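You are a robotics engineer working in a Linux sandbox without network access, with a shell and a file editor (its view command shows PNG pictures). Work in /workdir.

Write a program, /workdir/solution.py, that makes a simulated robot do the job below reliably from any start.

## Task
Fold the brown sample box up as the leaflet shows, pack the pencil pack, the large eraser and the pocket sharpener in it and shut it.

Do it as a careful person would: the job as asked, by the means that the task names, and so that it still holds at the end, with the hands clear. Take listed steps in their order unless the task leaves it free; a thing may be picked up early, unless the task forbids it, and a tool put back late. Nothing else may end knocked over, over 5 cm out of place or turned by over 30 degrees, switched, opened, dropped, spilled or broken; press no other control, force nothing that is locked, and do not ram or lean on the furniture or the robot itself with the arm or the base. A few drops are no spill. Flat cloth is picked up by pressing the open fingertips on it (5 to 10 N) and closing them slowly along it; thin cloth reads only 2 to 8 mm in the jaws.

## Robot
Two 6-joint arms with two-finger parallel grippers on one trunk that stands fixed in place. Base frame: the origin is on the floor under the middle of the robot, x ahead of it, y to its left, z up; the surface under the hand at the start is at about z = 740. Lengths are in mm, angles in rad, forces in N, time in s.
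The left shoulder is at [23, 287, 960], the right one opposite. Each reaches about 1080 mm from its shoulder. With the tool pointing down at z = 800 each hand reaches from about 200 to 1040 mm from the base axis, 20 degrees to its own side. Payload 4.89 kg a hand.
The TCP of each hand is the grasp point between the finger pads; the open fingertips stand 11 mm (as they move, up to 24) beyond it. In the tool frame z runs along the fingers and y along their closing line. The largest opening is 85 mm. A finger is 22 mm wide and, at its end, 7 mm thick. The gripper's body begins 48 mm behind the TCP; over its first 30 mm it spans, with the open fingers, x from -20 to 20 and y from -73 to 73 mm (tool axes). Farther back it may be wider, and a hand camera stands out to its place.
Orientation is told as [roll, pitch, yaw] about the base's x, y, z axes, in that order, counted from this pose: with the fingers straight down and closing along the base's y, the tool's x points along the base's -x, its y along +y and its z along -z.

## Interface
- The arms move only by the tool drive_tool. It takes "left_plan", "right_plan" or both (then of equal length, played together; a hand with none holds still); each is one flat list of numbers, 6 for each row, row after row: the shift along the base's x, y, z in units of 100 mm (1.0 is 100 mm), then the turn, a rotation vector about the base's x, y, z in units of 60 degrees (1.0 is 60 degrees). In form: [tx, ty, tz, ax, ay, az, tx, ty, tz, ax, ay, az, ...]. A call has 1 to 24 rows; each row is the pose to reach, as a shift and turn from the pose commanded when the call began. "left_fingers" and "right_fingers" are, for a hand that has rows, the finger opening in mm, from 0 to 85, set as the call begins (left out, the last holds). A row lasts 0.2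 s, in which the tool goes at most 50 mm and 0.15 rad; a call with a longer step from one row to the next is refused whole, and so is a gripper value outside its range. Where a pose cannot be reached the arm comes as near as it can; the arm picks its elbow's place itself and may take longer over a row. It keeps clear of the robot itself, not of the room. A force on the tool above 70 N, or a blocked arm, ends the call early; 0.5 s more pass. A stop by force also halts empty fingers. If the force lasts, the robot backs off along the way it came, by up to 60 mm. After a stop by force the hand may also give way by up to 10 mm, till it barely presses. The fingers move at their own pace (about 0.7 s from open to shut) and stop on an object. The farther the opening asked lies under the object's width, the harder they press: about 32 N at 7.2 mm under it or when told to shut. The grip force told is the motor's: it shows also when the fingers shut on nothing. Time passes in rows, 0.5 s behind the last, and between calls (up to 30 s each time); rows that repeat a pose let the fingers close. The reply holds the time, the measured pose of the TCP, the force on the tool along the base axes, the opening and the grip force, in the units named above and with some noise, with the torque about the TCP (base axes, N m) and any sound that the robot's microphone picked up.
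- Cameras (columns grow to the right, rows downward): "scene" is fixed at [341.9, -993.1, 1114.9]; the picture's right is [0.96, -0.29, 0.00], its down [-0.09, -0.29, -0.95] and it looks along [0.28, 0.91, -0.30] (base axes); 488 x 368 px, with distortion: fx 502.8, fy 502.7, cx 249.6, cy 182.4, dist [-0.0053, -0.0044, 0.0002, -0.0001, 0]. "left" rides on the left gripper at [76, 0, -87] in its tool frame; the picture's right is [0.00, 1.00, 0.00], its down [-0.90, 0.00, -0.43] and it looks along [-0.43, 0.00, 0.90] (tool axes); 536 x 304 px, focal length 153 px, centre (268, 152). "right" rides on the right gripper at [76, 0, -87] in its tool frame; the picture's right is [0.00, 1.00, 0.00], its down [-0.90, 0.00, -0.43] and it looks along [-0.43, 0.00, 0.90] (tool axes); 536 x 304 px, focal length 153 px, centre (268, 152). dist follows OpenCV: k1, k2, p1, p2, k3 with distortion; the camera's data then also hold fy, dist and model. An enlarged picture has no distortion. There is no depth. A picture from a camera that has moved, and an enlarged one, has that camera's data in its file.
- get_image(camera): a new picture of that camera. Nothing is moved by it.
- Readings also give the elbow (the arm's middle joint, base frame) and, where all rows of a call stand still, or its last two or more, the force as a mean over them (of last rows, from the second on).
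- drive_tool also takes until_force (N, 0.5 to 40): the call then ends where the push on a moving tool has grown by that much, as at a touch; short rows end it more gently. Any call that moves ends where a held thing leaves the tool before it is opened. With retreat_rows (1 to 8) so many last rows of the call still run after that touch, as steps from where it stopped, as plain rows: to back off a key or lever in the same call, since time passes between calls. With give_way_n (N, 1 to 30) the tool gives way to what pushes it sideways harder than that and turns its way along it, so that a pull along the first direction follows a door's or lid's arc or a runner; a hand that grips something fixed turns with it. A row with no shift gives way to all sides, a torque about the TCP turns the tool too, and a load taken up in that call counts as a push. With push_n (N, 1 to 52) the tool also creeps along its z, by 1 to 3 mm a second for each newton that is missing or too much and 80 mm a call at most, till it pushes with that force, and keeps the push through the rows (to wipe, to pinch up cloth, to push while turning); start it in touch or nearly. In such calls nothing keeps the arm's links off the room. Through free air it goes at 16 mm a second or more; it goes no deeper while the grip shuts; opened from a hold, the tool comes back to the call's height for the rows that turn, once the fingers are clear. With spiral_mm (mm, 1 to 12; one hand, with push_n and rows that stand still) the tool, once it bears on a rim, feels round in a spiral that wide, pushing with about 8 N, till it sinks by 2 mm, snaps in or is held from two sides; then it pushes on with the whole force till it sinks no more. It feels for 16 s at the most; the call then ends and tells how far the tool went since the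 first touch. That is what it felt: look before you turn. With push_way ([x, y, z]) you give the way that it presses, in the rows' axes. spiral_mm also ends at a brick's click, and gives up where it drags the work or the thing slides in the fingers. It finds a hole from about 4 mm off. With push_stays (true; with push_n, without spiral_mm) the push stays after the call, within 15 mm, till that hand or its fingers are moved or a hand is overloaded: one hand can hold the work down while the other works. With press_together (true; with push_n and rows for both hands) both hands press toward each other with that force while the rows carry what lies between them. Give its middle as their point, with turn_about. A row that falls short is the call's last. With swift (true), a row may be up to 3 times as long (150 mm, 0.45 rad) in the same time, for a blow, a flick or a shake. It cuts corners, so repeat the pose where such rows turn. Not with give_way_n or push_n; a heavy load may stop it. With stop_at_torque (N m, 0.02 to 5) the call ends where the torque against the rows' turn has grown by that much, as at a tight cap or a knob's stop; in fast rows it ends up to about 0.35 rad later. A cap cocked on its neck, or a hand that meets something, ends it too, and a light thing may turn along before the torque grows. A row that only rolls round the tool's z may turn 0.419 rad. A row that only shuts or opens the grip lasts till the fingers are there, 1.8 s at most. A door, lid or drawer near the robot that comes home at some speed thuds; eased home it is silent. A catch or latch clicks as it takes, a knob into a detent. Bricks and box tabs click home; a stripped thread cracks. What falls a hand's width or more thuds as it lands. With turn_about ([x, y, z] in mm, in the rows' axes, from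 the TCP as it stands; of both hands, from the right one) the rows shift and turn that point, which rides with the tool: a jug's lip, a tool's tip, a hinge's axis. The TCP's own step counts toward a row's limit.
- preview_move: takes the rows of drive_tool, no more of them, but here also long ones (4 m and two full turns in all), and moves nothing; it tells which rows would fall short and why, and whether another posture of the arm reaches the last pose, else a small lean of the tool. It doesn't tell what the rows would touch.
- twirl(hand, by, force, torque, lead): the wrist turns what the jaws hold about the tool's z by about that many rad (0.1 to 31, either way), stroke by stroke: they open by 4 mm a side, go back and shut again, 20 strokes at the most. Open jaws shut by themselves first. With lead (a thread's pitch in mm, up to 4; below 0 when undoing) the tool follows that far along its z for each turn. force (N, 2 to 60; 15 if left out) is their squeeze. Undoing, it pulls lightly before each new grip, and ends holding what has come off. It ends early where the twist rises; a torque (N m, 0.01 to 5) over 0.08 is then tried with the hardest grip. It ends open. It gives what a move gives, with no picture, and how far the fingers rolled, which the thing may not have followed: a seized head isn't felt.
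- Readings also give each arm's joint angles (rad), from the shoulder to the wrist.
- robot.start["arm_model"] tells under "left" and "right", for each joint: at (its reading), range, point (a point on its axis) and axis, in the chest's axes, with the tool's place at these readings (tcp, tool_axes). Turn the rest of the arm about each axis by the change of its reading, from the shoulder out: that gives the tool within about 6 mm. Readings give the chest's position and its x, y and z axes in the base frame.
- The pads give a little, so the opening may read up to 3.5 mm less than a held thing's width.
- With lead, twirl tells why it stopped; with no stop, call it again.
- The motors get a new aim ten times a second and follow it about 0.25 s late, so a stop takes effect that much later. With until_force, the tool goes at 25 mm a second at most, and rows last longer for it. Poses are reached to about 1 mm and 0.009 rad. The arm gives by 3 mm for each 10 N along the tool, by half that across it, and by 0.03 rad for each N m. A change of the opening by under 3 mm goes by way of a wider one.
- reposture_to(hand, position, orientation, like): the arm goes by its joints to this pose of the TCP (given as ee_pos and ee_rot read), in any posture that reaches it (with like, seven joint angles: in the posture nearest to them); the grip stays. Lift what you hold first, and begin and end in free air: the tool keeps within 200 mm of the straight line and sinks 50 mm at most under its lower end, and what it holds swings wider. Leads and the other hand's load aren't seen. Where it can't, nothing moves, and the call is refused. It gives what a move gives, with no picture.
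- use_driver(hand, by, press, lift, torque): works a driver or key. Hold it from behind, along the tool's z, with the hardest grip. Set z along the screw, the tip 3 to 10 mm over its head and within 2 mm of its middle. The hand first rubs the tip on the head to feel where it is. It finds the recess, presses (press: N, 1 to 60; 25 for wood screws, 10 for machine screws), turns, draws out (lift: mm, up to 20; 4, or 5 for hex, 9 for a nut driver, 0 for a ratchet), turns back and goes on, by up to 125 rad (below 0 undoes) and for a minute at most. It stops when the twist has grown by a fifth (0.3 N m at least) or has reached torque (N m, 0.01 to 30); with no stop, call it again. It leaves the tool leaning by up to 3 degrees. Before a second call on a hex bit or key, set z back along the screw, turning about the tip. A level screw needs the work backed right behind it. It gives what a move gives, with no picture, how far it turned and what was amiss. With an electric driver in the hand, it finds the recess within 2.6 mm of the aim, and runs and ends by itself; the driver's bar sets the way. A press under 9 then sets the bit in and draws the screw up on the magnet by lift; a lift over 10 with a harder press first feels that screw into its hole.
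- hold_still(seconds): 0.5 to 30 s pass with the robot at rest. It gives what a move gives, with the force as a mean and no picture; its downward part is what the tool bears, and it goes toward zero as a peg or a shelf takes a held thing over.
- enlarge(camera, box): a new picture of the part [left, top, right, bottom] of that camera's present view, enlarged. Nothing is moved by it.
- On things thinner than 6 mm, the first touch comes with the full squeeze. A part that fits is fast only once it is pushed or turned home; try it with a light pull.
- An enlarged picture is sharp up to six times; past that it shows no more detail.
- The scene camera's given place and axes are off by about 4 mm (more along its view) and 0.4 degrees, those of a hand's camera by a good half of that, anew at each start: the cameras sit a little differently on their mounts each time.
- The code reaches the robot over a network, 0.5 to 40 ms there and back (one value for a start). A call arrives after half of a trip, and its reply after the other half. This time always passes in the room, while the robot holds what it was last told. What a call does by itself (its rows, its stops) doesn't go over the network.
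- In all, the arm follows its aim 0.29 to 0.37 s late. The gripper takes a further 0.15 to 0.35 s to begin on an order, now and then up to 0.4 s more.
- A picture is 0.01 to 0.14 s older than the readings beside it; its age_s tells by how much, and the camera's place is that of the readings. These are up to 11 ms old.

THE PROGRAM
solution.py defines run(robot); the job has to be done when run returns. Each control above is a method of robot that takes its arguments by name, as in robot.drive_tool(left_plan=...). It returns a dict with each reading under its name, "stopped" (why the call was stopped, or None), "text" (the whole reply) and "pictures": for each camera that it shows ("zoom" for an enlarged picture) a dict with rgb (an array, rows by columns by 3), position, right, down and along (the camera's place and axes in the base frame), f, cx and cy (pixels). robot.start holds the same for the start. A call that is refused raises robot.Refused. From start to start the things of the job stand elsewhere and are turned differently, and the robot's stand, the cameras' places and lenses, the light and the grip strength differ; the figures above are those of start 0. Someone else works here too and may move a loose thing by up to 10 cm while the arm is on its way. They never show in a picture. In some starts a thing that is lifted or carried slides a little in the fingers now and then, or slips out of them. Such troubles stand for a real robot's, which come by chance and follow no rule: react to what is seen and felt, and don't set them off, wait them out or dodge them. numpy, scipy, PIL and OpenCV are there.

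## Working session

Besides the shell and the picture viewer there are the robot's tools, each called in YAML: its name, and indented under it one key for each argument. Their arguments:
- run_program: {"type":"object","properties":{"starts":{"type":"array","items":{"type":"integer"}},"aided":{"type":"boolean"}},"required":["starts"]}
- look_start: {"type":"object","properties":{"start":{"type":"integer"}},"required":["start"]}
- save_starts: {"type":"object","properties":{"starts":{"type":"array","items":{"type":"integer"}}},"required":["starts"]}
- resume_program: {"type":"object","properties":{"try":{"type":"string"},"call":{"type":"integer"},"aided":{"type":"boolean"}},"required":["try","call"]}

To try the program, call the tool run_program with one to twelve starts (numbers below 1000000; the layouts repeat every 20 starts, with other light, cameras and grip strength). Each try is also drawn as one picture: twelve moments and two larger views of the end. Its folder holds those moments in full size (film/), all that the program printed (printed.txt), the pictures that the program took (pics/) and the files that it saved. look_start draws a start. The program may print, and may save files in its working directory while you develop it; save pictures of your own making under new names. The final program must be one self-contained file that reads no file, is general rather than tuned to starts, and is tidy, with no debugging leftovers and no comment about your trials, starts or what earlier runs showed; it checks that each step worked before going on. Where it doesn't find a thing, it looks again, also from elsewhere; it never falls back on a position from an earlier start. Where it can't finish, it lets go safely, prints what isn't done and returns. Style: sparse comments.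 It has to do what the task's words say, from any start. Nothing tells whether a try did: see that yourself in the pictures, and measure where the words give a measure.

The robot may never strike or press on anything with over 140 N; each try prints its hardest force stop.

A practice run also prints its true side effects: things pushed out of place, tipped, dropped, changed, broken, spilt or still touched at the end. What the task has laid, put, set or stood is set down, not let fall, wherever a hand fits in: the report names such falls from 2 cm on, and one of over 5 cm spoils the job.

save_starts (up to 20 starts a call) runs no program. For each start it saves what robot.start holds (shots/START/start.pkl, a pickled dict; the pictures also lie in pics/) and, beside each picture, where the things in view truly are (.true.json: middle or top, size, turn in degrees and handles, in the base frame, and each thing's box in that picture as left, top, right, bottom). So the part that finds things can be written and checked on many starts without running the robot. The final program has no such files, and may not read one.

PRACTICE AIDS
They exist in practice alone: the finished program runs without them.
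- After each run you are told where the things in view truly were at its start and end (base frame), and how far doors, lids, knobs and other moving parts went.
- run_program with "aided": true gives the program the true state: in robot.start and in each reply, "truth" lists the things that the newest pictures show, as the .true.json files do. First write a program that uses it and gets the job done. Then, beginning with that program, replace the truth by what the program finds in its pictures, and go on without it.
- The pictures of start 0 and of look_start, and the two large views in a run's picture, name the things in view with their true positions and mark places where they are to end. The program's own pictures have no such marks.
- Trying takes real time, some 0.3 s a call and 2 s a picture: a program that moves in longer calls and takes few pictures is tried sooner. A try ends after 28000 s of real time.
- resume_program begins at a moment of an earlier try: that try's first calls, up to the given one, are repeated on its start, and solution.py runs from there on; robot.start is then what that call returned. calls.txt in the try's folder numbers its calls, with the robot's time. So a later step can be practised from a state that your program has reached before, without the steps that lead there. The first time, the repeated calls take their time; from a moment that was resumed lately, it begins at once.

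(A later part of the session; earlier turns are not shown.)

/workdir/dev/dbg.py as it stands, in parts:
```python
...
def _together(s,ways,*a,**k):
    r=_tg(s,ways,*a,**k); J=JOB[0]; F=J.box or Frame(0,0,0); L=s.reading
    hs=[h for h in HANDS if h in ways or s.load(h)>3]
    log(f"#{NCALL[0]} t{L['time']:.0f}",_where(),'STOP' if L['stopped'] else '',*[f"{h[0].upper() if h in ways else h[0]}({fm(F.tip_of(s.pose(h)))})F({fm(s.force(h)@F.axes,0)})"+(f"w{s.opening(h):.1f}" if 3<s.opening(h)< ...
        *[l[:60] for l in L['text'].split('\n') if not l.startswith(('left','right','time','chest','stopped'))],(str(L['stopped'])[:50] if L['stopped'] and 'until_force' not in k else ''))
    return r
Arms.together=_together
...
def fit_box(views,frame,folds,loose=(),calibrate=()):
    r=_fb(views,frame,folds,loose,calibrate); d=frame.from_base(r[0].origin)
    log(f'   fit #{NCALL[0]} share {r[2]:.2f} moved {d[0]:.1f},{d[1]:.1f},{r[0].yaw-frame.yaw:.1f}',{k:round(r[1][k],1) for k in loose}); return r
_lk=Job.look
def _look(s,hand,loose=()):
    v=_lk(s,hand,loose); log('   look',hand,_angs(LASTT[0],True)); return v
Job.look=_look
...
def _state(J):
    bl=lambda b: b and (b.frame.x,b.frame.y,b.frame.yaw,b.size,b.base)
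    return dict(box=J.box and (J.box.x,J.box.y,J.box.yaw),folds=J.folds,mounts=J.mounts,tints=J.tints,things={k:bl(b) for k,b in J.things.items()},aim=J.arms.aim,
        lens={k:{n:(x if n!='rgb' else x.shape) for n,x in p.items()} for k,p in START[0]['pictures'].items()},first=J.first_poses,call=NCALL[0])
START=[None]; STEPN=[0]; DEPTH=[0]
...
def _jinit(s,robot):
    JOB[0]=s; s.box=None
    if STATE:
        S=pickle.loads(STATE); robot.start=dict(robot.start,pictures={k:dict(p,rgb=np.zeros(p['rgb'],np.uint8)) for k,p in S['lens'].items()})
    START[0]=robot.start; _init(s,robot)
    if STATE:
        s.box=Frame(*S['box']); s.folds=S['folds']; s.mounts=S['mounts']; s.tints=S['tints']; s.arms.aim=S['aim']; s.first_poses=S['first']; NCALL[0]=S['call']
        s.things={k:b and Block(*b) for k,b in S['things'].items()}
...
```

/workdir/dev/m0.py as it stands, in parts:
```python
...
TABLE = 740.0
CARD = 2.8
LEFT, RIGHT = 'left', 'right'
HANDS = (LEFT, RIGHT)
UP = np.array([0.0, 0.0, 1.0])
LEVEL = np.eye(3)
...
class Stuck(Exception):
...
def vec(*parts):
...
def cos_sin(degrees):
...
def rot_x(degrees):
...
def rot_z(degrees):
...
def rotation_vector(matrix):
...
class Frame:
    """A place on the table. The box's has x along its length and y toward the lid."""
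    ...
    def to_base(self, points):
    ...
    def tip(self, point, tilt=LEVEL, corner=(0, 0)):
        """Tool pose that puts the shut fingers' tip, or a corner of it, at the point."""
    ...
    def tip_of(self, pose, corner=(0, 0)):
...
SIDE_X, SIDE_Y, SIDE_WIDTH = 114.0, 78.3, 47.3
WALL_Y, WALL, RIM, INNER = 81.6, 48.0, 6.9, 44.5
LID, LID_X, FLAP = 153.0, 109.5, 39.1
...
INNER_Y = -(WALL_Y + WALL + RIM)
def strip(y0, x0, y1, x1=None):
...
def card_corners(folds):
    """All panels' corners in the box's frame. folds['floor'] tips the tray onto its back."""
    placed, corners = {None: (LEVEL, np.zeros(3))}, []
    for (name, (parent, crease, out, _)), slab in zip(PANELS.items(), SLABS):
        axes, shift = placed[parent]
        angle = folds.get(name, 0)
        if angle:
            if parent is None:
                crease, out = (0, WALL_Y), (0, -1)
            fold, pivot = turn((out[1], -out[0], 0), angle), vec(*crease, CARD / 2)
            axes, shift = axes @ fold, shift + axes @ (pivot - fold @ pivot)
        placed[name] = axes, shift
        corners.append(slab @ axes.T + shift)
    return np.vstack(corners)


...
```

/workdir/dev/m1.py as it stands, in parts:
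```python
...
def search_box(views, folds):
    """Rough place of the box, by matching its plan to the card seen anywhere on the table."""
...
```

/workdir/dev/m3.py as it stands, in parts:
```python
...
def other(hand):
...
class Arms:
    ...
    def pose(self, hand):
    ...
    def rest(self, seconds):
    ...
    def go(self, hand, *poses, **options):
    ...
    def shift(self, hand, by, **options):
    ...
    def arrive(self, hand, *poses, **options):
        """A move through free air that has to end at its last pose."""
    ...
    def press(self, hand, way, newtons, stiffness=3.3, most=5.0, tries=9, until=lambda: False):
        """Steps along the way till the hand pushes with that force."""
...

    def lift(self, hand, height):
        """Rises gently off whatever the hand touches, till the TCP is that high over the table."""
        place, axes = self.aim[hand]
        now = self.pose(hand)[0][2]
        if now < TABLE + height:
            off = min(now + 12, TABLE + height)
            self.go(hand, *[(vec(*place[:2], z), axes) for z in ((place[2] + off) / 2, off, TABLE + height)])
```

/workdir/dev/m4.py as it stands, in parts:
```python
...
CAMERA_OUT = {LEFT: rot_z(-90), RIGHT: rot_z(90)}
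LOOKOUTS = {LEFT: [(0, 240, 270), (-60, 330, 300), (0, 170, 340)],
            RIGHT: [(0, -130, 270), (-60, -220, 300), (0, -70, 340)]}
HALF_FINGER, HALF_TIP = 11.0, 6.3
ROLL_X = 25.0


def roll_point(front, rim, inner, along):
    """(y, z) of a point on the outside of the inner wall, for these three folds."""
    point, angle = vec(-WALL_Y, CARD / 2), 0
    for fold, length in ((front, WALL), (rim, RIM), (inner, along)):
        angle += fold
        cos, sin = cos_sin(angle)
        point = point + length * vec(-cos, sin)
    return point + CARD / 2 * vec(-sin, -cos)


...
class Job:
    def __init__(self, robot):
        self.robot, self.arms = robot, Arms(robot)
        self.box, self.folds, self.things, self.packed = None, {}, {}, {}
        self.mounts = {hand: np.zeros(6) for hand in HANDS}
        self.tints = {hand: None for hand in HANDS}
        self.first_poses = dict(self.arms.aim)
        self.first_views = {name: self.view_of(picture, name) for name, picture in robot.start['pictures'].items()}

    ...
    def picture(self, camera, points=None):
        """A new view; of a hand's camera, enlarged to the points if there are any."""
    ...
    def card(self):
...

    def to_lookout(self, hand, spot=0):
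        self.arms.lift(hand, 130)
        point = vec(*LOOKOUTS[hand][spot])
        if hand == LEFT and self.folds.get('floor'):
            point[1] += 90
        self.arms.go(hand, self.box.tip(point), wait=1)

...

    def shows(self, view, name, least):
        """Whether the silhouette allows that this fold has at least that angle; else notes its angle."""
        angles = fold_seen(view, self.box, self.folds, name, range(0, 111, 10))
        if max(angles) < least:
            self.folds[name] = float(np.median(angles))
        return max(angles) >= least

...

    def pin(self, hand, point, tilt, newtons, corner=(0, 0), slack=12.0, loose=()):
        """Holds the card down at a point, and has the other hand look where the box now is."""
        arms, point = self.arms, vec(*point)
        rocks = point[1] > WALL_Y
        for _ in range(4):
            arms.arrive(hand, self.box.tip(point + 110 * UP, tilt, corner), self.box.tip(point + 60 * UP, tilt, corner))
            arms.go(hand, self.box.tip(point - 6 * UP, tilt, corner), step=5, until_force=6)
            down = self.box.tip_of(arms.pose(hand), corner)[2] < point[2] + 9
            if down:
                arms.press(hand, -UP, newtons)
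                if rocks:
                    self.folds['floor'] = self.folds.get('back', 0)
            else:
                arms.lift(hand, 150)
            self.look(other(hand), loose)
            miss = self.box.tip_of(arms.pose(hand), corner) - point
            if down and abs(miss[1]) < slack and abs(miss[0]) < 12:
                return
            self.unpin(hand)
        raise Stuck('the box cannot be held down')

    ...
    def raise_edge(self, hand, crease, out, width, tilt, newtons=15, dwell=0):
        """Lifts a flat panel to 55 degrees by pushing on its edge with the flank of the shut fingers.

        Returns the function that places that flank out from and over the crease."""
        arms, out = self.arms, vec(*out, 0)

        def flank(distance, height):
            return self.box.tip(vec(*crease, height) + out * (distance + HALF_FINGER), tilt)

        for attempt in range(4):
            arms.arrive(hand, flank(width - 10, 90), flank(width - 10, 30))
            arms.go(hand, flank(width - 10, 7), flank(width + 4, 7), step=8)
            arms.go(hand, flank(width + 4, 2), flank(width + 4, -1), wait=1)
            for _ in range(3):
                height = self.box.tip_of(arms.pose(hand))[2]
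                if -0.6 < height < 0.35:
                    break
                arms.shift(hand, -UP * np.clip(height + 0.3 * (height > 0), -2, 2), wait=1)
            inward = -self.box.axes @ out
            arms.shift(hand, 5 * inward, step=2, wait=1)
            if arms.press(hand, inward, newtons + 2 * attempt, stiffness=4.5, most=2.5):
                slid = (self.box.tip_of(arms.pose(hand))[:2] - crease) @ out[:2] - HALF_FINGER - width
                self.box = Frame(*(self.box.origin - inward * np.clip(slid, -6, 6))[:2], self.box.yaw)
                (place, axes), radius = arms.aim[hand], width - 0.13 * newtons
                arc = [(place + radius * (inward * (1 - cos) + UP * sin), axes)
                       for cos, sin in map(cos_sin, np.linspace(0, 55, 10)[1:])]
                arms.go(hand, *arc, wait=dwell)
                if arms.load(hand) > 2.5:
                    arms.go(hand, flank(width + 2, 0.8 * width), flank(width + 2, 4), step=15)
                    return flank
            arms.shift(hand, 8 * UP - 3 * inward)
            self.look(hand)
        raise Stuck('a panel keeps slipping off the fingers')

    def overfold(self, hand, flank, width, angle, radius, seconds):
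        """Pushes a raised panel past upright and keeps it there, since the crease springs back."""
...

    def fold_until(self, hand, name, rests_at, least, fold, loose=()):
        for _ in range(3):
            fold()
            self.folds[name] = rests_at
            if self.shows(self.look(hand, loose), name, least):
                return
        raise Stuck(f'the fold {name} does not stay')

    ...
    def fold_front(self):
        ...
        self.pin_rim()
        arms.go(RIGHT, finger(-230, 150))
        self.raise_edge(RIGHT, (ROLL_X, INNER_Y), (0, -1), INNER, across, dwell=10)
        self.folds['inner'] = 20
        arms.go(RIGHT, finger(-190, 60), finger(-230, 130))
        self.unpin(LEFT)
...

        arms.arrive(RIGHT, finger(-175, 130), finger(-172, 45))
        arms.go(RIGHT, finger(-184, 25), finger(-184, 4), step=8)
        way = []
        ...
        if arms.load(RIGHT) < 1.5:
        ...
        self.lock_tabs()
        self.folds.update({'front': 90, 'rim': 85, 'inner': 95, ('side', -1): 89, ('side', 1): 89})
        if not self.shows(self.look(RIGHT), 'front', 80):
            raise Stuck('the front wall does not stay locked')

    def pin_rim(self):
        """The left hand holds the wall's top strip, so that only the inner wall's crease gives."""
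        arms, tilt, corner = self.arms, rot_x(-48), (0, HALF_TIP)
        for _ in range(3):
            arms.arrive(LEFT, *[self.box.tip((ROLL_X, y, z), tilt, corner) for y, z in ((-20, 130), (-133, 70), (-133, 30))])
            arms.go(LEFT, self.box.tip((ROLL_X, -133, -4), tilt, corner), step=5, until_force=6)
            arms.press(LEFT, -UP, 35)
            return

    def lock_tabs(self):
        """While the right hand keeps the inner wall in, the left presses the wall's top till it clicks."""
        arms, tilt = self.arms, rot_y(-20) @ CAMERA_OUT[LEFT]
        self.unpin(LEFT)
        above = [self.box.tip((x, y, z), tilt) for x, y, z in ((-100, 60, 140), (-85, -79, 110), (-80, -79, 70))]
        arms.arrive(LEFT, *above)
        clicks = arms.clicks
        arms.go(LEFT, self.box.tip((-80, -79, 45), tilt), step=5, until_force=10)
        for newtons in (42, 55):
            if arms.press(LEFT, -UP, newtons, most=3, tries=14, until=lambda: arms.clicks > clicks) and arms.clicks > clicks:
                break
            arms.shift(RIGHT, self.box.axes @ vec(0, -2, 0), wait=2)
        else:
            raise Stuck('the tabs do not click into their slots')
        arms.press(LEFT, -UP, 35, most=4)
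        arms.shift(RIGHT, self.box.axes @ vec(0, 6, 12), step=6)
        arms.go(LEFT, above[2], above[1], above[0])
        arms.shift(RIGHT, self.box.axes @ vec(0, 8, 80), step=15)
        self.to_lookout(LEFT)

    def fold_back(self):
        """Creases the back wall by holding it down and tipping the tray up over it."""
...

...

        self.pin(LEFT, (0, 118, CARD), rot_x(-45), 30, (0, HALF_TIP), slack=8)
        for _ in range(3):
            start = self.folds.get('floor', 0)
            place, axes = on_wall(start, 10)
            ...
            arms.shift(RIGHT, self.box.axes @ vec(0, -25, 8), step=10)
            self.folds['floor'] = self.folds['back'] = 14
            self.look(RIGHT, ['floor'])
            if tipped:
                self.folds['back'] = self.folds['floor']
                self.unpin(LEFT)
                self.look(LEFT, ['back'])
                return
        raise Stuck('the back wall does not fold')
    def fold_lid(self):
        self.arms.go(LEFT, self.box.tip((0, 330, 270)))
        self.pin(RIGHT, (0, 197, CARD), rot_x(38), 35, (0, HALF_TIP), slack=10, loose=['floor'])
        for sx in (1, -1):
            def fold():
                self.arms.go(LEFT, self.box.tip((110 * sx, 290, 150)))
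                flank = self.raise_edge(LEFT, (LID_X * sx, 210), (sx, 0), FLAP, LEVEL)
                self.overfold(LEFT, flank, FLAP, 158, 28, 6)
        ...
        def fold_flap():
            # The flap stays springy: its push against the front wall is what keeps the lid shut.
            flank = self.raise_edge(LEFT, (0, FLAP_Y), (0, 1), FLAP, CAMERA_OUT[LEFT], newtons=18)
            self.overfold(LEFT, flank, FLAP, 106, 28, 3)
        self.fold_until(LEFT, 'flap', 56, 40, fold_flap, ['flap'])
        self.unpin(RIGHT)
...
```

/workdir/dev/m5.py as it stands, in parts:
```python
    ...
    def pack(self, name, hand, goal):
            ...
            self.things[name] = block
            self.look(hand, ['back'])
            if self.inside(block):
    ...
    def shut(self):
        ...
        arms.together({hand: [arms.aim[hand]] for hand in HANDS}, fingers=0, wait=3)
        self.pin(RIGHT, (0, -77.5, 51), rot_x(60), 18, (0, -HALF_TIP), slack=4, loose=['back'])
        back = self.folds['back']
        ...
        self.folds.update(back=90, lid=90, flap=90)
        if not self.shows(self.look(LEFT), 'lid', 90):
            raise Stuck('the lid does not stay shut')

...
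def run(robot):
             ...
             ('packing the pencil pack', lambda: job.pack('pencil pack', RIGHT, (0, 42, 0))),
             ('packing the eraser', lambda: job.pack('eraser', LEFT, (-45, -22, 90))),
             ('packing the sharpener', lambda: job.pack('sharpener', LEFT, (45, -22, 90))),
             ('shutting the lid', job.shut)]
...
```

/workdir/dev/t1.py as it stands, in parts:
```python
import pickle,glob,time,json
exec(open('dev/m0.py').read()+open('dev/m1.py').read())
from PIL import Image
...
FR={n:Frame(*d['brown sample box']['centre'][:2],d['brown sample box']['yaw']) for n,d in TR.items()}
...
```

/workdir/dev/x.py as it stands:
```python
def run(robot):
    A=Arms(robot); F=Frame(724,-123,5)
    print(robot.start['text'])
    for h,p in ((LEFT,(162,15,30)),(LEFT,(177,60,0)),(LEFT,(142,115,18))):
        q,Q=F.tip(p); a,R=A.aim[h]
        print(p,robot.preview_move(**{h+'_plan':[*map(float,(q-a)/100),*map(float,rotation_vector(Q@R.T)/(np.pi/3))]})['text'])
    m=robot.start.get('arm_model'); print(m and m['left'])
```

resume_program:
  try: "040_start7"
  call: 21

```text
start 7: the program ran to its end; ended at 29 s after 3 calls; force stops 0; side effects: sample box is still touched; picture: runs/041_start7/film.png
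truly, at the start (base frame, mm): brown sample box middle [725.0, -123.0, 741.0], turned 5.0 degrees; pencil pack middle [653.0, -441.0, 748.0], turned 50.0 degrees; brown sample box inside top [725.0, -121.0, 743.0], turned 5.0 degrees; large eraser middle [688.0, 312.0, 748.0], turned -36.0 degrees; pocket sharpener middle [793.0, 320.0, 749.0], turned -4.0 degrees; brown sample box lid flap middle [699.0, 179.0, 741.0], turned to 0.0 degrees (shut 90.0, open 0.0); brown sample box left front ear middle [597.0, -242.0, 741.0], turned to -0.0 degrees (shut 90.0, open 0.0); brown sample box front wall middle [735.0, -228.0, 741.0], turned to -0.0 degrees (shut 90.0, open 0.0); brown sample box wall top middle [737.0, -255.0, 741.0], turned to -0.0 degrees (shut 90.0, open 0.0); brown sample box inner wall middle [740.0, -282.0, 741.0], turned to -0.0 degrees (shut 90.0, open 0.0); brown sample box left side middle [588.0, -135.0, 741.0], turned to 0.0 degrees (shut 90.0, open 0.0); brown sample box lid middle [707.0, 83.0, 741.0], turned to 0.0 degrees (shut 90.0, open 0.0); brown sample box left lid wing middle [579.0, 75.0, 741.0], turned to 0.0 degrees (shut 90.0, open 0.0); brown sample box right lid wing middle [834.0, 97.0, 741.0], turned to 0.0 degrees (shut 90.0, open 0.0); brown sample box left back ear middle [579.0, -30.0, 741.0], turned to 0.0 degrees (shut 90.0, open 0.0); brown sample box right front ear middle [872.0, -217.0, 741.0], turned to -0.0 degrees (shut 90.0, open 0.0)
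truly, at the end (base frame, mm): brown sample box middle [725.0, -123.0, 741.0], turned 5.0 degrees; pencil pack middle [653.0, -441.0, 748.0], turned 50.0 degrees; brown sample box inside top [725.0, -121.0, 743.0], turned 5.0 degrees; large eraser middle [688.0, 312.0, 748.0], turned -36.0 degrees; pocket sharpener middle [793.0, 320.0, 749.0], turned -4.0 degrees; brown sample box front wall middle [735.0, -228.0, 741.0], turned to 0.0 degrees (shut 90.0, open 0.0); brown sample box wall top middle [737.0, -255.0, 742.0], turned to -0.0 degrees (shut 90.0, open 0.0); brown sample box right back ear middle [854.0, -6.0, 741.0], turned to 0.0 degrees (shut 90.0, open 0.0); brown sample box inner wall middle [740.0, -282.0, 742.0], turned to -0.0 degrees (shut 90.0, open 0.0); brown sample box back wall middle [716.0, -17.0, 741.0], turned to 0.0 degrees (shut 90.0, open 0.0); brown sample box right side middle [863.0, -110.0, 741.0], turned to 0.0 degrees (shut 90.0, open 0.0); brown sample box left side middle [588.0, -135.0, 741.0], turned to 0.0 degrees (shut 90.0, open 0.0); brown sample box right front ear middle [872.0, -217.0, 742.0], turned to 0.0 degrees (shut 90.0, open 0.0); brown sample box left front ear middle [598.0, -242.0, 742.0], turned to 0.0 degrees (shut 90.0, open 0.0); leaflet middle [1036.0, -10.0, 873.0], turned -96.0 degrees; brown sample box right lid wing middle [834.0, 97.0, 741.0], turned to 0.0 degrees (shut 90.0, open 0.0)
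truly, parts that move: brown sample box lid flap turns from 90 (shut) to 0 (open) degrees: 0 at the start, 0 to 0 on the way, 0 at the end; brown sample box left front ear turns from 90 (shut) to 0 (open) degrees: -0 at the start, -0 to -0 on the way, 0 at the end; brown sample box front wall turns from 90 (shut) to 0 (open) degrees: -0 at the start, -0 to -0 on the way, 0 at the end; brown sample box wall top turns from 90 (shut) to 0 (open) degrees: -0 at the start, -0 to -0 on the way, -0 at the end; brown sample box inner wall turns from 90 (shut) to 0 (open) degrees: -0 at the start, -0 to -0 on the way, -0 at the end; brown sample box left side turns from 90 (shut) to 0 (open) degrees: 0 at the start, 0 to 0 on the way, 0 at the end; brown sample box lid turns from 90 (shut) to 0 (open) degrees: 0 at the start, 0 to 0 on the way, -0 at the end; brown sample box left lid wing turns from 90 (shut) to 0 (open) degrees: 0 at the start, 0 to 0 on the way, 0 at the end
time: 29.2
left_ee_pos: [859.0, -27.2, 865.2]
left_ee_rot: [-0.005, -0.01, 0.094]
left_force: [-0.1, 0.4, 0.4]
left_wrist_torque: [0.01, 0.02, -0.03]
left_grip_width: 0.0
left_grip_force: 21.9
left_joint angles: [0.363, 1.382, 0.0, 0.019, 1.412, 1.571, 0.457]
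left_elbow: [449.3, 266.6, 1039.5]
left hand out of reach, approached as far as the arm can: row 1 (row 1: joint 3 at its end (1 is at the shoulder); short by 32.0 mm and 0.0 rad)
right_ee_pos: [728.6, -151.9, 763.3]
right_ee_rot: [0.623, -0.011, 0.091]
right_force: [-2.7, 2.4, 34.7]
right_wrist_torque: [0.21, 0.14, 0.02]
right_grip_width: 0.0
right_grip_force: 17.0
right_joint angles: [-0.01, 0.819, 0.0, 1.567, 2.321, 0.951, -0.124]
right_elbow: [369.3, -419.2, 1252.5]
left joints allow a turn about the tool's z of: [3.491, -2.618]
chest position: [-0.7, 0.2, 960.0]
chest axes: [[1.0, 0.0, 0.0009], [0.0, 1.0, -0.0002], [-0.0009, 0.0002, 1.0]]
(162, 15, 30) left hand would fall short: row 1 (row 1: joint 3 at its end (1 is at the shoulder); short by 95.0 mm and 0.0 rad; no clear posture reaches the last pose from here; it does with the tool turned by [-0.332, -0.401, 0.0] rad about the base axes)
(177, 60, 0) left hand would fall short: row 1 (row 1: joint 3 at its end (1 is at the shoulder); short by 97.0 mm and 0.0 rad; no clear posture reaches the last pose from here; it does with the tool turned by [-0.332, -0.401, 0.0] rad about the base axes)
(142, 115, 18) every row is in reach
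{'at': [0.06458, 0.41783, 0.0, 1.50081, 1.91864, 1.57045, 0.06458], 'range': [[-2.96706, 2.96706], [-1.65806, 1.95477], [0.0, 0.0], [0.03491, 2.86234], [-1.15192, 4.76475], [-2.96706, 2.96706], [-3.05433, 3.05433]], 'point': [[60.0, 420.0, 0.0], [51.1, 282.3, 0.0], [51.1, 282.3, 0.0], [231.7, 401.9, 388.4], [599.4, 378.1, 254.8], [591.2, 251.4, 254.8], [691.0, 244.9, 154.8]], 'axis': [[0.0, 0.0, -1.0], [0.0646, 0.9979, 0.0], [0.0, 0.0, 0.0], [0.0646, 0.9979, 0.0], [-0.0646, -0.9979, 0.0], [0.9979, -0.0646, 0.0], [0.0, 0.0003, 1.0]], 'slides': [False, False, False, False, False, False, False], 'tcp': [691.0, 244.8, 12.8], 'tool_axes': [[-1.0, 0.0, 0.0], [0.0, 1.0, -0.0003], [0.0, -0.0003, -1.0]]}
```

```bash
cd /workdir; python3 - <<'E'
def sub(f,*pairs):
    s=open(f).read()
    for a,b in pairs:
        assert s.count(a)==1,(f,a,s.count(a)); s=s.replace(a,b)
    open(f,'w').write(s)
def between(f,a,b,new):
    s=open(f).read(); i=s.index(a); j=s.index(b,i) if b else len(s); open(f,'w').write(s[:i]+new+s[j:])
sub('dev/m0.py',('''    """All panels' corners in the box's frame. folds['floor'] tips the tray onto its back."""''','''    """All panels' corners in the box's frame. With folds['tipped'] the box lies on its back wall."""'''),
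('''        angle = folds.get(name, 0)
        if angle:
            if parent is None:
                crease, out = (0, WALL_Y), (0, -1)
''','''        angle = folds.get(name, 0)
        if parent is None and folds.get('tipped'):
            angle, crease, out = folds.get('back', 0), (0, WALL_Y), (0, -1)
        if angle:
'''))
between('dev/m3.py','    def lift(self','', '''    def rise(self, hand, height):
        """Poses that go gently off whatever the hand touches, till the TCP is that high over the table."""
        place, axes = self.aim[hand]
        now, top = self.pose(hand)[0][2], TABLE + height
        off = min(now + 12, top)
        return [(vec(*place[:2], z), axes) for z in ((place[2] + off) / 2, off, top) if now < top - 15]

    def lift(self, hand, height):
        way = self.rise(hand, height)
        if way:
            self.go(hand, *way)

''')
open('dev/ed.py','w').write('''
def sub(f,*pairs):
    f='/workdir/dev/'+f; s=open(f).read()
    for a,b in pairs:
        assert s.count(a)==1,(f,a,s.count(a)); s=s.replace(a,b)
    open(f,'w').write(s)
def between(f,a,b,new):
    f='/workdir/dev/'+f; s=open(f).read(); i=s.index(a); j=s.index(b,i) if b else len(s); open(f,'w').write(s[:i]+new+s[j:])
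''')
sub('dev/m4.py',('ROLL_X = 25.0','OWN_SIDE = {LEFT: 1, RIGHT: -1}\nEASY_REACH = 860.0\nROLL_X = -25.0'),
('''        self.box, self.folds, self.things, self.packed = None, {}, {}, {}
''','''        self.box, self.folds, self.things = None, {}, {}
        self.firm = {'tipped'}
        self.shoulders = {hand: vec(*robot.start['chest position']) + robot.start['arm_model'][hand]['point'][0]
                          for hand in HANDS}
'''),
('''def roll_point(''','''def leaning(hand, degrees):
    """Tilt of a tool that leans to its arm's side of the box, and its tip's lowest corner."""
    return rot_x(-OWN_SIDE[hand] * degrees), (0, OWN_SIDE[hand] * HALF_TIP * min(degrees / 5, 1))


def roll_point('''))
between('dev/m4.py','    def to_lookout','    def shows','''    def stretch(self, hand, point):
        return np.linalg.norm((self.box.to_base(point) - self.shoulders[hand])[:2])

    def to_lookout(self, hand, spot=0):
        point = vec(*LOOKOUTS[hand][spot])
        if hand == LEFT and self.folds.get('tipped'):
            point[1] += 90
        self.arms.go(hand, *self.arms.rise(hand, 130), self.box.tip(point), wait=1)

    def look(self, hand):
        """Finds the box and its unlocked folds anew with this hand's camera and returns the view."""
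        loose = [name for name in self.folds if name not in self.firm]
        for spot in range(len(LOOKOUTS[hand])):
            self.to_lookout(hand, spot)
            view = self.picture(hand, self.card())
            box, folds, share = fit_box([view], self.box, self.folds, loose)
            if share < 0.7:
                view = self.picture(hand)
                for start in filter(None, (box, search_box([view], self.folds))):
                    box, folds, share = max((box, folds, share), fit_box([view], start, self.folds, loose),
                                            key=lambda fit: fit[2])
            if share >= 0.65 - 0.1 * spot:
                self.box, self.folds = box, folds
                return view
        raise Stuck('the box cannot be made out')

''')
between('dev/m4.py','    def pin(self','        for attempt in range(4):','''    def pin(self, hand, point, lean, newtons, slack=12.0):
        """Holds the card down at a point, and has the other hand look where the box now is."""
        arms, point, (tilt, corner) = self.arms, vec(*point), leaning(hand, lean)
        for _ in range(4):
            arms.arrive(hand, self.box.tip(point + 110 * UP, tilt, corner), self.box.tip(point + 55 * UP, tilt, corner))
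            arms.go(hand, self.box.tip(point - 8 * UP, tilt, corner), step=5, until_force=6)
            down = self.box.tip_of(arms.pose(hand), corner)[2] < point[2] + 9
            if down:
                arms.press(hand, -UP, newtons)
                self.folds['tipped'] = point[1] > WALL_Y
            else:
                arms.lift(hand, 150)
            self.look(other(hand))
            miss = self.box.tip_of(arms.pose(hand), corner) - point
            if down and abs(miss[1]) < slack and abs(miss[0]) < 12:
                return
            self.unpin(hand)
        raise Stuck('the box cannot be held down')

    def unpin(self, hand):
        if self.folds.pop('tipped', False):
            self.arms.shift(hand, 40 * UP, step=4)
        self.arms.lift(hand, 130)

    def raise_edge(self, hand, crease, out, width, newtons=15, dwell=0):
        """Lifts a flat panel to 55 degrees by pushing on its edge with the flank of the shut fingers.

        Returns the function that places that flank out from and over the crease."""
        arms, out = self.arms, vec(*out, 0)
        tilt, corner = CAMERA_OUT[hand], (0, 0)
        if out[0]:
            beyond = self.stretch(hand, vec(*crease, 0) + out * (width + 15)) - EASY_REACH
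            tilt, corner = leaning(hand, np.clip(0.5 * beyond, 0, 30))

        def flank(distance, height):
            return self.box.tip(vec(*crease, height) + out * (distance + HALF_FINGER), tilt, corner)

''')
sub('dev/m4.py',("height = self.box.tip_of(arms.pose(hand))[2]","height = self.box.tip_of(arms.pose(hand), corner)[2]"))
between('dev/m4.py','    def fold_until','        arms.arrive(RIGHT, finger(-175','''    def fold_until(self, hand, name, rests_at, least, fold):
        for _ in range(3):
            fold()
            self.folds[name] = rests_at
            if self.shows(self.look(hand), name, least):
                return
        raise Stuck(f'the fold {name} does not stay')

    # ------------------------------------------------------------ the leaflet's steps

    def side_hand(self):
        return min(HANDS, key=lambda hand: self.stretch(hand, (175, 15 * OWN_SIDE[hand], 0)))

    def fold_sides(self):
        hand = self.side_hand()
        own = OWN_SIDE[hand]
        self.pin(other(hand), (0, -20 * own, CARD), 35, 35)
        for sx, angle in ((1, 156), (-1, 152)):
            def fold():
                self.arms.go(hand, self.box.tip((115 * sx, 130 * own, 130)))
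                flank = self.raise_edge(hand, (SIDE_X * sx, 15 * own), (sx, 0), SIDE_WIDTH)
                self.overfold(hand, flank, SIDE_WIDTH, angle, 34, 6)
                self.arms.go(hand, self.box.tip((115 * sx, 130 * own, 130)))
                self.folds.update({('ear', sx, sy): -8 for sy in (-1, 1)})
            self.fold_until(hand, ('side', sx), 84, 70, fold)

    def fold_ear(self, hand, sx):
        arms, sy = self.arms, OWN_SIDE[hand]
        tilt, corner = leaning(hand, np.clip(0.5 * (self.stretch(hand, (152 * sx, 116 * sy, 0)) - EASY_REACH - 30), 0, 15))

        def behind(angle, height=18, x=116):
            cos, sin = cos_sin(angle)
            gap = CARD / 2 + HALF_FINGER * abs(cos) + 7.5 * sin
            return self.box.tip((sx * (x - 38 * sin + gap * cos), sy * (SIDE_Y + 38 * cos + gap * sin), height), tilt)

        def fold():
            arms.arrive(hand, behind(0, 110, 125), behind(0, 70, 141))
            arms.go(hand, behind(0, 18, 141), *map(behind, np.linspace(0, 160, 12)), step=15)
            arms.rest(4)
            arms.go(hand, *map(behind, np.linspace(160, 75, 5)), behind(75, 90), step=25)
            self.folds['side', sx] = 80
            if ('ear', sx, -sy) in self.firm:
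                # Folding the ears drags their side outward; the front wall needs it upright.
                above, outside, against = (self.box.tip((x * sx, 45 * sy, z), tilt)
                                           for x, z in ((146, 70), (146, 25), (125, 25)))
                arms.go(hand, self.box.tip((140 * sx, 90 * sy, 90), tilt), above)
                arms.go(hand, outside, against, step=15, wait=5)
                arms.go(hand, outside, above, self.box.tip((115 * sx, 110 * sy, 110)))
                self.folds['side', sx] = 85
        self.fold_until(hand, ('ear', sx, sy), 91, 60, fold)
        self.firm.add(('ear', sx, sy))

    def fold_ears(self):
        hand = max(HANDS, key=lambda hand: self.arms.pose(hand)[0][2])
        for sx in (-1, 1):
            self.fold_ear(hand, sx)
        self.unpin(other(hand))
        self.to_lookout(other(hand))
        self.pin(hand, (0, 40 * OWN_SIDE[hand], CARD), 35, 25)
        for sx in (-1, 1):
            self.fold_ear(other(hand), sx)
        self.unpin(hand)
        self.to_lookout(hand)

    def fold_front(self):
        """Creases the inner wall, stands the front wall up, rolls the inner wall over and locks it."""
        arms = self.arms

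        def finger(y, z, lean=0, corner=1):
            return self.box.tip((ROLL_X, y, z), rot_x(-lean) @ CAMERA_OUT[RIGHT], (-HALF_FINGER * corner, 0))

        # With the wall's top strip held, the inner wall's crease gives first and stays the weakest.
        self.pin(LEFT, (ROLL_X, -133, CARD), 48, 35, slack=2.5)
        arms.go(RIGHT, finger(-210, 150))
        self.raise_edge(RIGHT, (ROLL_X, INNER_Y), (0, -1), INNER, dwell=10)
        self.folds['inner'] = 20
        arms.go(RIGHT, finger(-186, 60), finger(-210, 150))
        self.unpin(LEFT)
        self.pin(LEFT, (ROLL_X, 58, CARD), 40, 32)

''')
between('dev/m4.py','        self.folds.update({\'front\'','    def fold_back','''        self.folds.update({'front': 90, 'rim': 85, 'inner': 95, ('side', -1): 89, ('side', 1): 89})
        self.firm.update(self.folds)
        if not self.shows(self.look(RIGHT), 'front', 80):
            raise Stuck('the front wall does not stay locked')

    def lock_tabs(self):
        """While the right hand keeps the inner wall in, the left presses the wall's top till it clicks."""
        arms = self.arms

        def presser(y, z):
            return self.box.tip((ROLL_X + 110, y, z), rot_x(-30) @ CAMERA_OUT[LEFT])

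        self.unpin(LEFT)
        way = [self.box.tip((40, 90, 130), rot_x(-35) @ rot_z(-45)), presser(20, 115), presser(-76, 90), presser(-76, 72)]
        arms.arrive(LEFT, *way)
        clicks = arms.clicks
        arms.go(LEFT, presser(-76, 45), step=5, until_force=10)
        for newtons in (42, 55):
            arms.press(LEFT, -UP, newtons, most=3, tries=14, until=lambda: arms.clicks > clicks)
            if arms.clicks > clicks:
                break
            arms.shift(RIGHT, self.box.axes @ vec(0, -2, 0), wait=2)
        else:
            raise Stuck('the tabs do not click into their slots')
        arms.press(LEFT, -UP, 35, most=4)
        arms.shift(RIGHT, self.box.axes @ vec(0, 6, 12), step=6)
        arms.go(LEFT, *way[:0:-1])
        arms.shift(RIGHT, self.box.axes @ vec(0, 4, 80), step=15)
        self.to_lookout(LEFT)

''')
sub('dev/m4.py',("self.pin(LEFT, (0, 118, CARD), rot_x(-45), 30, (0, HALF_TIP), slack=8)","self.pin(LEFT, (0, 118, CARD), 45, 30, slack=8)"),
("start = self.folds.get('floor', 0)","start = self.folds.get('back', 0)"),
('''            self.folds['floor'] = self.folds['back'] = 14
            self.look(RIGHT, ['floor'])
            if tipped:
                self.folds['back'] = self.folds['floor']
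                self.unpin(LEFT)
                self.look(LEFT, ['back'])
''','''            self.folds['back'] = 14
            self.look(RIGHT)
            if tipped:
                self.unpin(LEFT)
                self.look(LEFT)
'''),
("self.pin(RIGHT, (0, 197, CARD), rot_x(38), 35, (0, HALF_TIP), slack=10, loose=['floor'])","self.pin(RIGHT, (0, 187, CARD), 38, 35, slack=10)"),
("(sx, 0), FLAP, LEVEL)","(sx, 0), FLAP)"),("FLAP, CAMERA_OUT[LEFT], newtons=18)","FLAP, newtons=18)"),
("fold_flap, ['flap'])","fold_flap)"),("        self.look(LEFT, ['back'])\n","        self.look(LEFT)\n"))
sub('dev/m5.py',("self.look(hand, ['back'])","self.look(hand)"),("self.pin(RIGHT, (0, -77.5, 51), rot_x(60), 18, (0, -HALF_TIP), slack=4, loose=['back'])","self.pin(RIGHT, (0, -77.5, 51), 60, 18, slack=4)"),
("(-45, -22, 90)","(-52, -22, 90)"),("(45, -22, 90)","(14, -22, 90)"))
sub('dev/dbg.py',("def _look(s,hand,loose=()):\n    v=_lk(s,hand,loose)","def _look(s,hand):\n    v=_lk(s,hand)"),
("*[l[:60] for l in L['text'].split('\\n') if not l.startswith(('left','right','time','chest','stopped'))]","*[l[:170] for l in L['text'].split('\\n') if not l.startswith(('left_','right_','time','chest','stopped','left joints','right joints'))]"),
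("{k:round(r[1][k],1) for k in loose}","*[f\"{''.join(map(str,k)) if isinstance(k,tuple) else k}:{r[1][k]:.0f}\" for k in loose]"),
("first=J.first_poses,","first=J.first_poses,firm=J.firm,model=START[0]['arm_model'],"),
("robot.start=dict(robot.start,pictures","robot.start=dict(robot.start,arm_model=S['model'],pictures"),("s.first_poses=S['first'];","s.first_poses=S['first']; s.firm=S['firm'];"))
import sys; sys.path.insert(0,'dev')
from t1 import FR
open('dev/x.py','w').write('FRS='+repr({n:(round(F.x),round(F.y),round(F.yaw)) for n,F in FR.items()})+'''
def run(robot):
    J=Job(robot); A=J.arms; out=open('log.txt','w')
    for n,f in FRS.items():
        F=J.box=Frame(*f); W=J.side_hand(); H=other(W); o=OWN_SIDE[W]; T=F.tip
        pin=lambda h,p,l:T(p,*leaning(h,l))
        lean=np.clip(0.5*(J.stretch(W,(176,15*o,0))-EASY_REACH),0,30); tl=leaning(W,lean)
        fing=lambda y,z,l,c:T((ROLL_X,y,z),rot_x(-l)@CAMERA_OUT[RIGHT],(-11*c,0))
        pres=lambda y,z:T((85,y,z),rot_x(-30)@CAMERA_OUT[LEFT])
        push=lambda y,z,l:T((0,y,z),rot_x(-l)@CAMERA_OUT[LEFT],(-11,0)); tuck=lambda y,z:T((0,y,z),CAMERA_OUT[RIGHT],(-11,0))
        ears=lambda h:[T((x,OWN_SIDE[h]*y,z)) for x,y,z in ((137,116,110),(153,116,70),(90,47,18),(146,45,70),(115,130,130),(-137,116,110),(-153,116,18),(-90,47,18),(-146,45,70))]
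        K={'sides':(H,pin(H,(0,-20*o,0),35),[T((115,130*o,130)),T((162,15*o,90),*tl),T((177,15*o,0),*tl),T((97,15*o,20),*tl),T((115,130*o,130)),T((-115,130*o,130)),T((-177,15*o,0)),T((-97,15*o,20))]),
           'ears1':(H,pin(H,(0,-20*o,0),35),ears(W)),'ears2':(W,pin(W,(0,40*o,0),35),ears(H)),
           'rim':(LEFT,pin(LEFT,(ROLL_X,-133,0),48),[T(LOOKOUTS[RIGHT][0]),fing(-210,150,0,1),fing(-171,90,0,1),fing(-181,0,0,1),fing(-160,37,0,1)]),
           'roll':(LEFT,pin(LEFT,(ROLL_X,58,0),40),[fing(-184,4,0,1),fing(-56,86,0,1),fing(-51,48,32,1),fing(-51,37,38,1),fing(-62,38,35,-1),fing(-76,9,6,-1)]),
           'lock':(RIGHT,fing(-76,3,6,-1),[pin(LEFT,(ROLL_X,58,106),40),T((40,90,130),rot_x(-35)@rot_z(-45)),pres(20,115),pres(-76,90),pres(-76,45)]),
           'lock2':(LEFT,pres(20,115),[fing(-76,3,6,-1),fing(-66,95,6,-1)]),
           'tip':(LEFT,pin(LEFT,(0,118,0),45),[tuck(-83,20),tuck(-22,131),tuck(95,167)]),
           'wings':(RIGHT,pin(RIGHT,(0,187,0),38),[T((0,330,270)),T((110,290,150)),T((150,210,90)),T((164,210,0)),T((95,210,14)),T((110,290,150)),T((-110,290,150)),T((-164,210,0)),T((-95,210,14)),T((-110,290,150)),T((0,335,90),CAMERA_OUT[LEFT]),T((0,288,28),CAMERA_OUT[LEFT])]),
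           'shut':(RIGHT,pin(RIGHT,(0,-77.5,51),60),[push(300,22,20),push(150,175,20),push(44,69,0)]),
           'tuck':(LEFT,push(44,69,0),[T((0,-125,65),rot_x(60)),tuck(-125,80),tuck(-102,82),tuck(-70,56),tuck(-63,80),tuck(-63,50)]),
           'place':(RIGHT,T(LOOKOUTS[RIGHT][0]),[T((14,-22,110),CAMERA_OUT[LEFT]),T((14,-22,5),CAMERA_OUT[LEFT]),T((-52,-22,140),CAMERA_OUT[LEFT])])}
        print(n,f,W,round(lean),file=out)
        for k,(h,hp,way) in K.items():
            w=other(h); P={h:[hp]*(len(way)+1),w:[T((0,260*OWN_SIDE[w],250))]+way}; a={}
            for g in HANDS:
                p,R=A.aim[g]; a[g+'_plan']=[float(v) for q,Q in P[g] for v in (*(q-p)/100,*rotation_vector(Q@R.T)/(np.pi/3))]
            try: t=robot.preview_move(**a)['text']
            except robot.Refused as e: t='REFUSED '+str(e)
            if t.strip()!='every row is in reach': print('   ',k,t.replace('\\n',' | ')[:330],file=out)
''')
E
cat dev/m[0-5].py dev/x.py > solution.py; python3 -c "import ast;ast.parse(open('/workdir/solution.py').read())"
```

```text
(no output)
```

run_program:
  starts: [0]
  aided: true

```text
start 0: the program ran to its end; ended at 6 s after 240 calls; force stops 0; side effects: none; picture: runs/042_start0/film.png
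truly, at the start (base frame, mm): brown sample box middle [554.0, -138.0, 741.0], turned -26.0 degrees; pencil pack middle [634.0, -451.0, 748.0], turned 51.0 degrees; brown sample box inside top [555.0, -137.0, 743.0], turned -26.0 degrees; large eraser middle [681.0, 202.0, 748.0], turned 160.0 degrees; pocket sharpener middle [596.0, 320.0, 749.0], turned -20.0 degrees; brown sample box left lid wing middle [531.0, 106.0, 741.0], turned to 0.0 degrees (shut 90.0, open 0.0); brown sample box right front ear middle [632.0, -295.0, 741.0], turned to -0.0 degrees (shut 90.0, open 0.0); brown sample box lid middle [644.0, 47.0, 741.0], turned to 0.0 degrees (shut 90.0, open 0.0); brown sample box left back ear middle [476.0, 17.0, 741.0], turned to 0.0 degrees (shut 90.0, open 0.0); brown sample box lid flap middle [686.0, 134.0, 741.0], turned to 0.0 degrees (shut 90.0, open 0.0); brown sample box right side middle [679.0, -198.0, 741.0], turned to 0.0 degrees (shut 90.0, open 0.0); brown sample box back wall middle [600.0, -43.0, 741.0], turned to -0.0 degrees (shut 90.0, open 0.0); brown sample box front wall middle [508.0, -233.0, 741.0], turned to -0.0 degrees (shut 90.0, open 0.0); brown sample box wall top middle [496.0, -258.0, 741.0], turned to -0.0 degrees (shut 90.0, open 0.0); brown sample box inner wall middle [484.0, -282.0, 741.0], turned to -0.0 degrees (shut 90.0, open 0.0); brown sample box right back ear middle [724.0, -104.0, 741.0], turned to 0.0 degrees (shut 90.0, open 0.0)
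truly, at the end (base frame, mm): brown sample box middle [554.0, -138.0, 741.0], turned -26.0 degrees; pencil pack middle [634.0, -451.0, 748.0], turned 51.0 degrees; brown sample box inside top [555.0, -137.0, 743.0], turned -26.0 degrees; large eraser middle [681.0, 202.0, 748.0], turned 160.0 degrees; pocket sharpener middle [596.0, 320.0, 749.0], turned -20.0 degrees; brown sample box left lid wing middle [531.0, 106.0, 741.0], turned to 0.0 degrees (shut 90.0, open 0.0); brown sample box right front ear middle [632.0, -295.0, 741.0], turned to -0.0 degrees (shut 90.0, open 0.0); brown sample box lid middle [644.0, 47.0, 741.0], turned to 0.0 degrees (shut 90.0, open 0.0); brown sample box left back ear middle [476.0, 17.0, 741.0], turned to 0.0 degrees (shut 90.0, open 0.0); brown sample box lid flap middle [686.0, 134.0, 741.0], turned to 0.0 degrees (shut 90.0, open 0.0); brown sample box right side middle [679.0, -198.0, 741.0], turned to 0.0 degrees (shut 90.0, open 0.0); brown sample box back wall middle [600.0, -43.0, 741.0], turned to -0.0 degrees (shut 90.0, open 0.0); brown sample box front wall middle [508.0, -233.0, 741.0], turned to -0.0 degrees (shut 90.0, open 0.0); brown sample box wall top middle [496.0, -258.0, 741.0], turned to -0.0 degrees (shut 90.0, open 0.0); brown sample box inner wall middle [484.0, -282.0, 741.0], turned to -0.0 degrees (shut 90.0, open 0.0); brown sample box right back ear middle [724.0, -104.0, 741.0], turned to 0.0 degrees (shut 90.0, open 0.0)
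truly, parts that move: brown sample box left lid wing turns from 90 (shut) to 0 (open) degrees: 0 at the start, 0 to 0 on the way, 0 at the end; brown sample box right front ear turns from 90 (shut) to 0 (open) degrees: -0 at the start, -0 to -0 on the way, -0 at the end; brown sample box lid turns from 90 (shut) to 0 (open) degrees: 0 at the start, 0 to 0 on the way, 0 at the end; brown sample box left back ear turns from 90 (shut) to 0 (open) degrees: 0 at the start, 0 to 0 on the way, 0 at the end; brown sample box lid flap turns from 90 (shut) to 0 (open) degrees: 0 at the start, 0 to 0 on the way, 0 at the end; brown sample box right side turns from 90 (shut) to 0 (open) degrees: 0 at the start, 0 to 0 on the way, 0 at the end; brown sample box back wall turns from 90 (shut) to 0 (open) degrees: -0 at the start, -0 to -0 on the way, -0 at the end; brown sample box front wall turns from 90 (shut) to 0 (open) degrees: -0 at the start, -0 to -0 on the way, -0 at the end
```

```bash
cd /workdir; dev/L 2000 | sed 's/ hand would fall short//g; s/(1 is at the shoulder)//g; s/; no clear posture.*//' | cut -c1-210 | head -90
```

```text
0 (554, -138, -26) right 0
    place left: row 2, 3, 4 (row 2: the arm would meet the other arm; short by 6.0 mm and 0.035 rad; another posture of the arm reaches the last pose)
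1 (626, -71, 24) left 0
    place left: row 2, 3, 4 (row 2: the arm would meet the other arm; short by 8.0 mm and 0.035 rad; another posture of the arm reaches the last pose)
2 (649, -95, 15) right 0
    place left: row 2, 3, 4 (row 2: the arm would meet the other arm; short by 8.0 mm and 0.035 rad; another posture of the arm reaches the last pose)
3 (484, 117, -1) left 0
    place left: row 2, 3, 4 (row 2: the arm would meet the other arm; short by 7.0 mm and 0.035 rad; another posture of the arm reaches the last pose)
4 (650, -115, 36) left 0
    place left: row 2, 3, 4 (row 2: the arm would meet the other arm; short by 7.0 mm and 0.035 rad; another posture of the arm reaches the last pose)
5 (582, -106, -2) right 0
    place left: row 2, 3, 4 (row 2: the arm would meet the other arm; short by 8.0 mm and 0.035 rad; another posture of the arm reaches the last pose)
6 (465, 18, -13) right 0
    place left: row 2, 3, 4 (row 2: the arm would meet the other arm; short by 6.0 mm and 0.035 rad; another posture of the arm reaches the last pose)
7 (725, -123, 5) right 16
    ears2 left: row 5 (row 5: joint 3 at its end ; short by 29.0 mm and 0.0 rad; another posture of the arm reaches the last pose)
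    place left: row 2, 3, 4 (row 2: the arm would meet the other arm; short by 8.0 mm and 0.035 rad; another posture of the arm reaches the last pose)
8 (493, -74, -4) right 0
    place left: row 2, 3, 4 (row 2: the arm would meet the other arm; short by 6.0 mm and 0.035 rad; another posture of the arm reaches the last pose)
9 (594, -208, 22) right 0
    place left: row 2, 3, 4 (row 2: the arm would meet the other arm; short by 8.0 mm and 0.035 rad; another posture of the arm reaches the last pose)
10 (598, -125, -5) right 0
    place left: row 2, 3, 4 (row 2: the arm would meet the other arm; short by 8.0 mm and 0.035 rad; another posture of the arm reaches the last pose)
11 (705, -56, 22) left 18
    place left: row 2, 3, 4 (row 2: the arm would meet the other arm; short by 7.0 mm and 0.035 rad; another posture of the arm reaches the last pose)
12 (591, -70, 10) right 0
    place left: row 2, 3, 4 (row 2: the arm would meet the other arm; short by 9.0 mm and 0.052 rad; another posture of the arm reaches the last pose)
13 (591, -110, -3) right 0
    place left: row 2, 3, 4 (row 2: the arm would meet the other arm; short by 8.0 mm and 0.035 rad; another posture of the arm reaches the last pose)
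14 (605, -81, -4) right 0
    place left: row 2, 3, 4 (row 2: the arm would meet the other arm; short by 7.0 mm and 0.035 rad; another posture of the arm reaches the last pose)
15 (581, 89, -15) left 0
    place left: row 2, 3, 4 (row 2: the arm would meet the other arm; short by 9.0 mm and 0.035 rad; another posture of the arm reaches the last pose)
16 (591, -147, 11) right 0
    place left: row 2, 3, 4 (row 2: the arm would meet the other arm; short by 8.0 mm and 0.035 rad; another posture of the arm reaches the last pose)
17 (562, 1, -8) right 0
    place left: row 2, 3, 4 (row 2: the arm would meet the other arm; short by 6.0 mm and 0.035 rad; another posture of the arm reaches the last pose)
18 (609, -36, 20) left 0
    place left: row 2, 3, 4 (row 2: the arm would meet the other arm; short by 7.0 mm and 0.035 rad; another posture of the arm reaches the last pose)
19 (713, -54, 5) right 23
    place left: row 2, 3, 4 (row 2: the arm would meet the other arm; short by 7.0 mm and 0.035 rad; another posture of the arm reaches the last pose)
```

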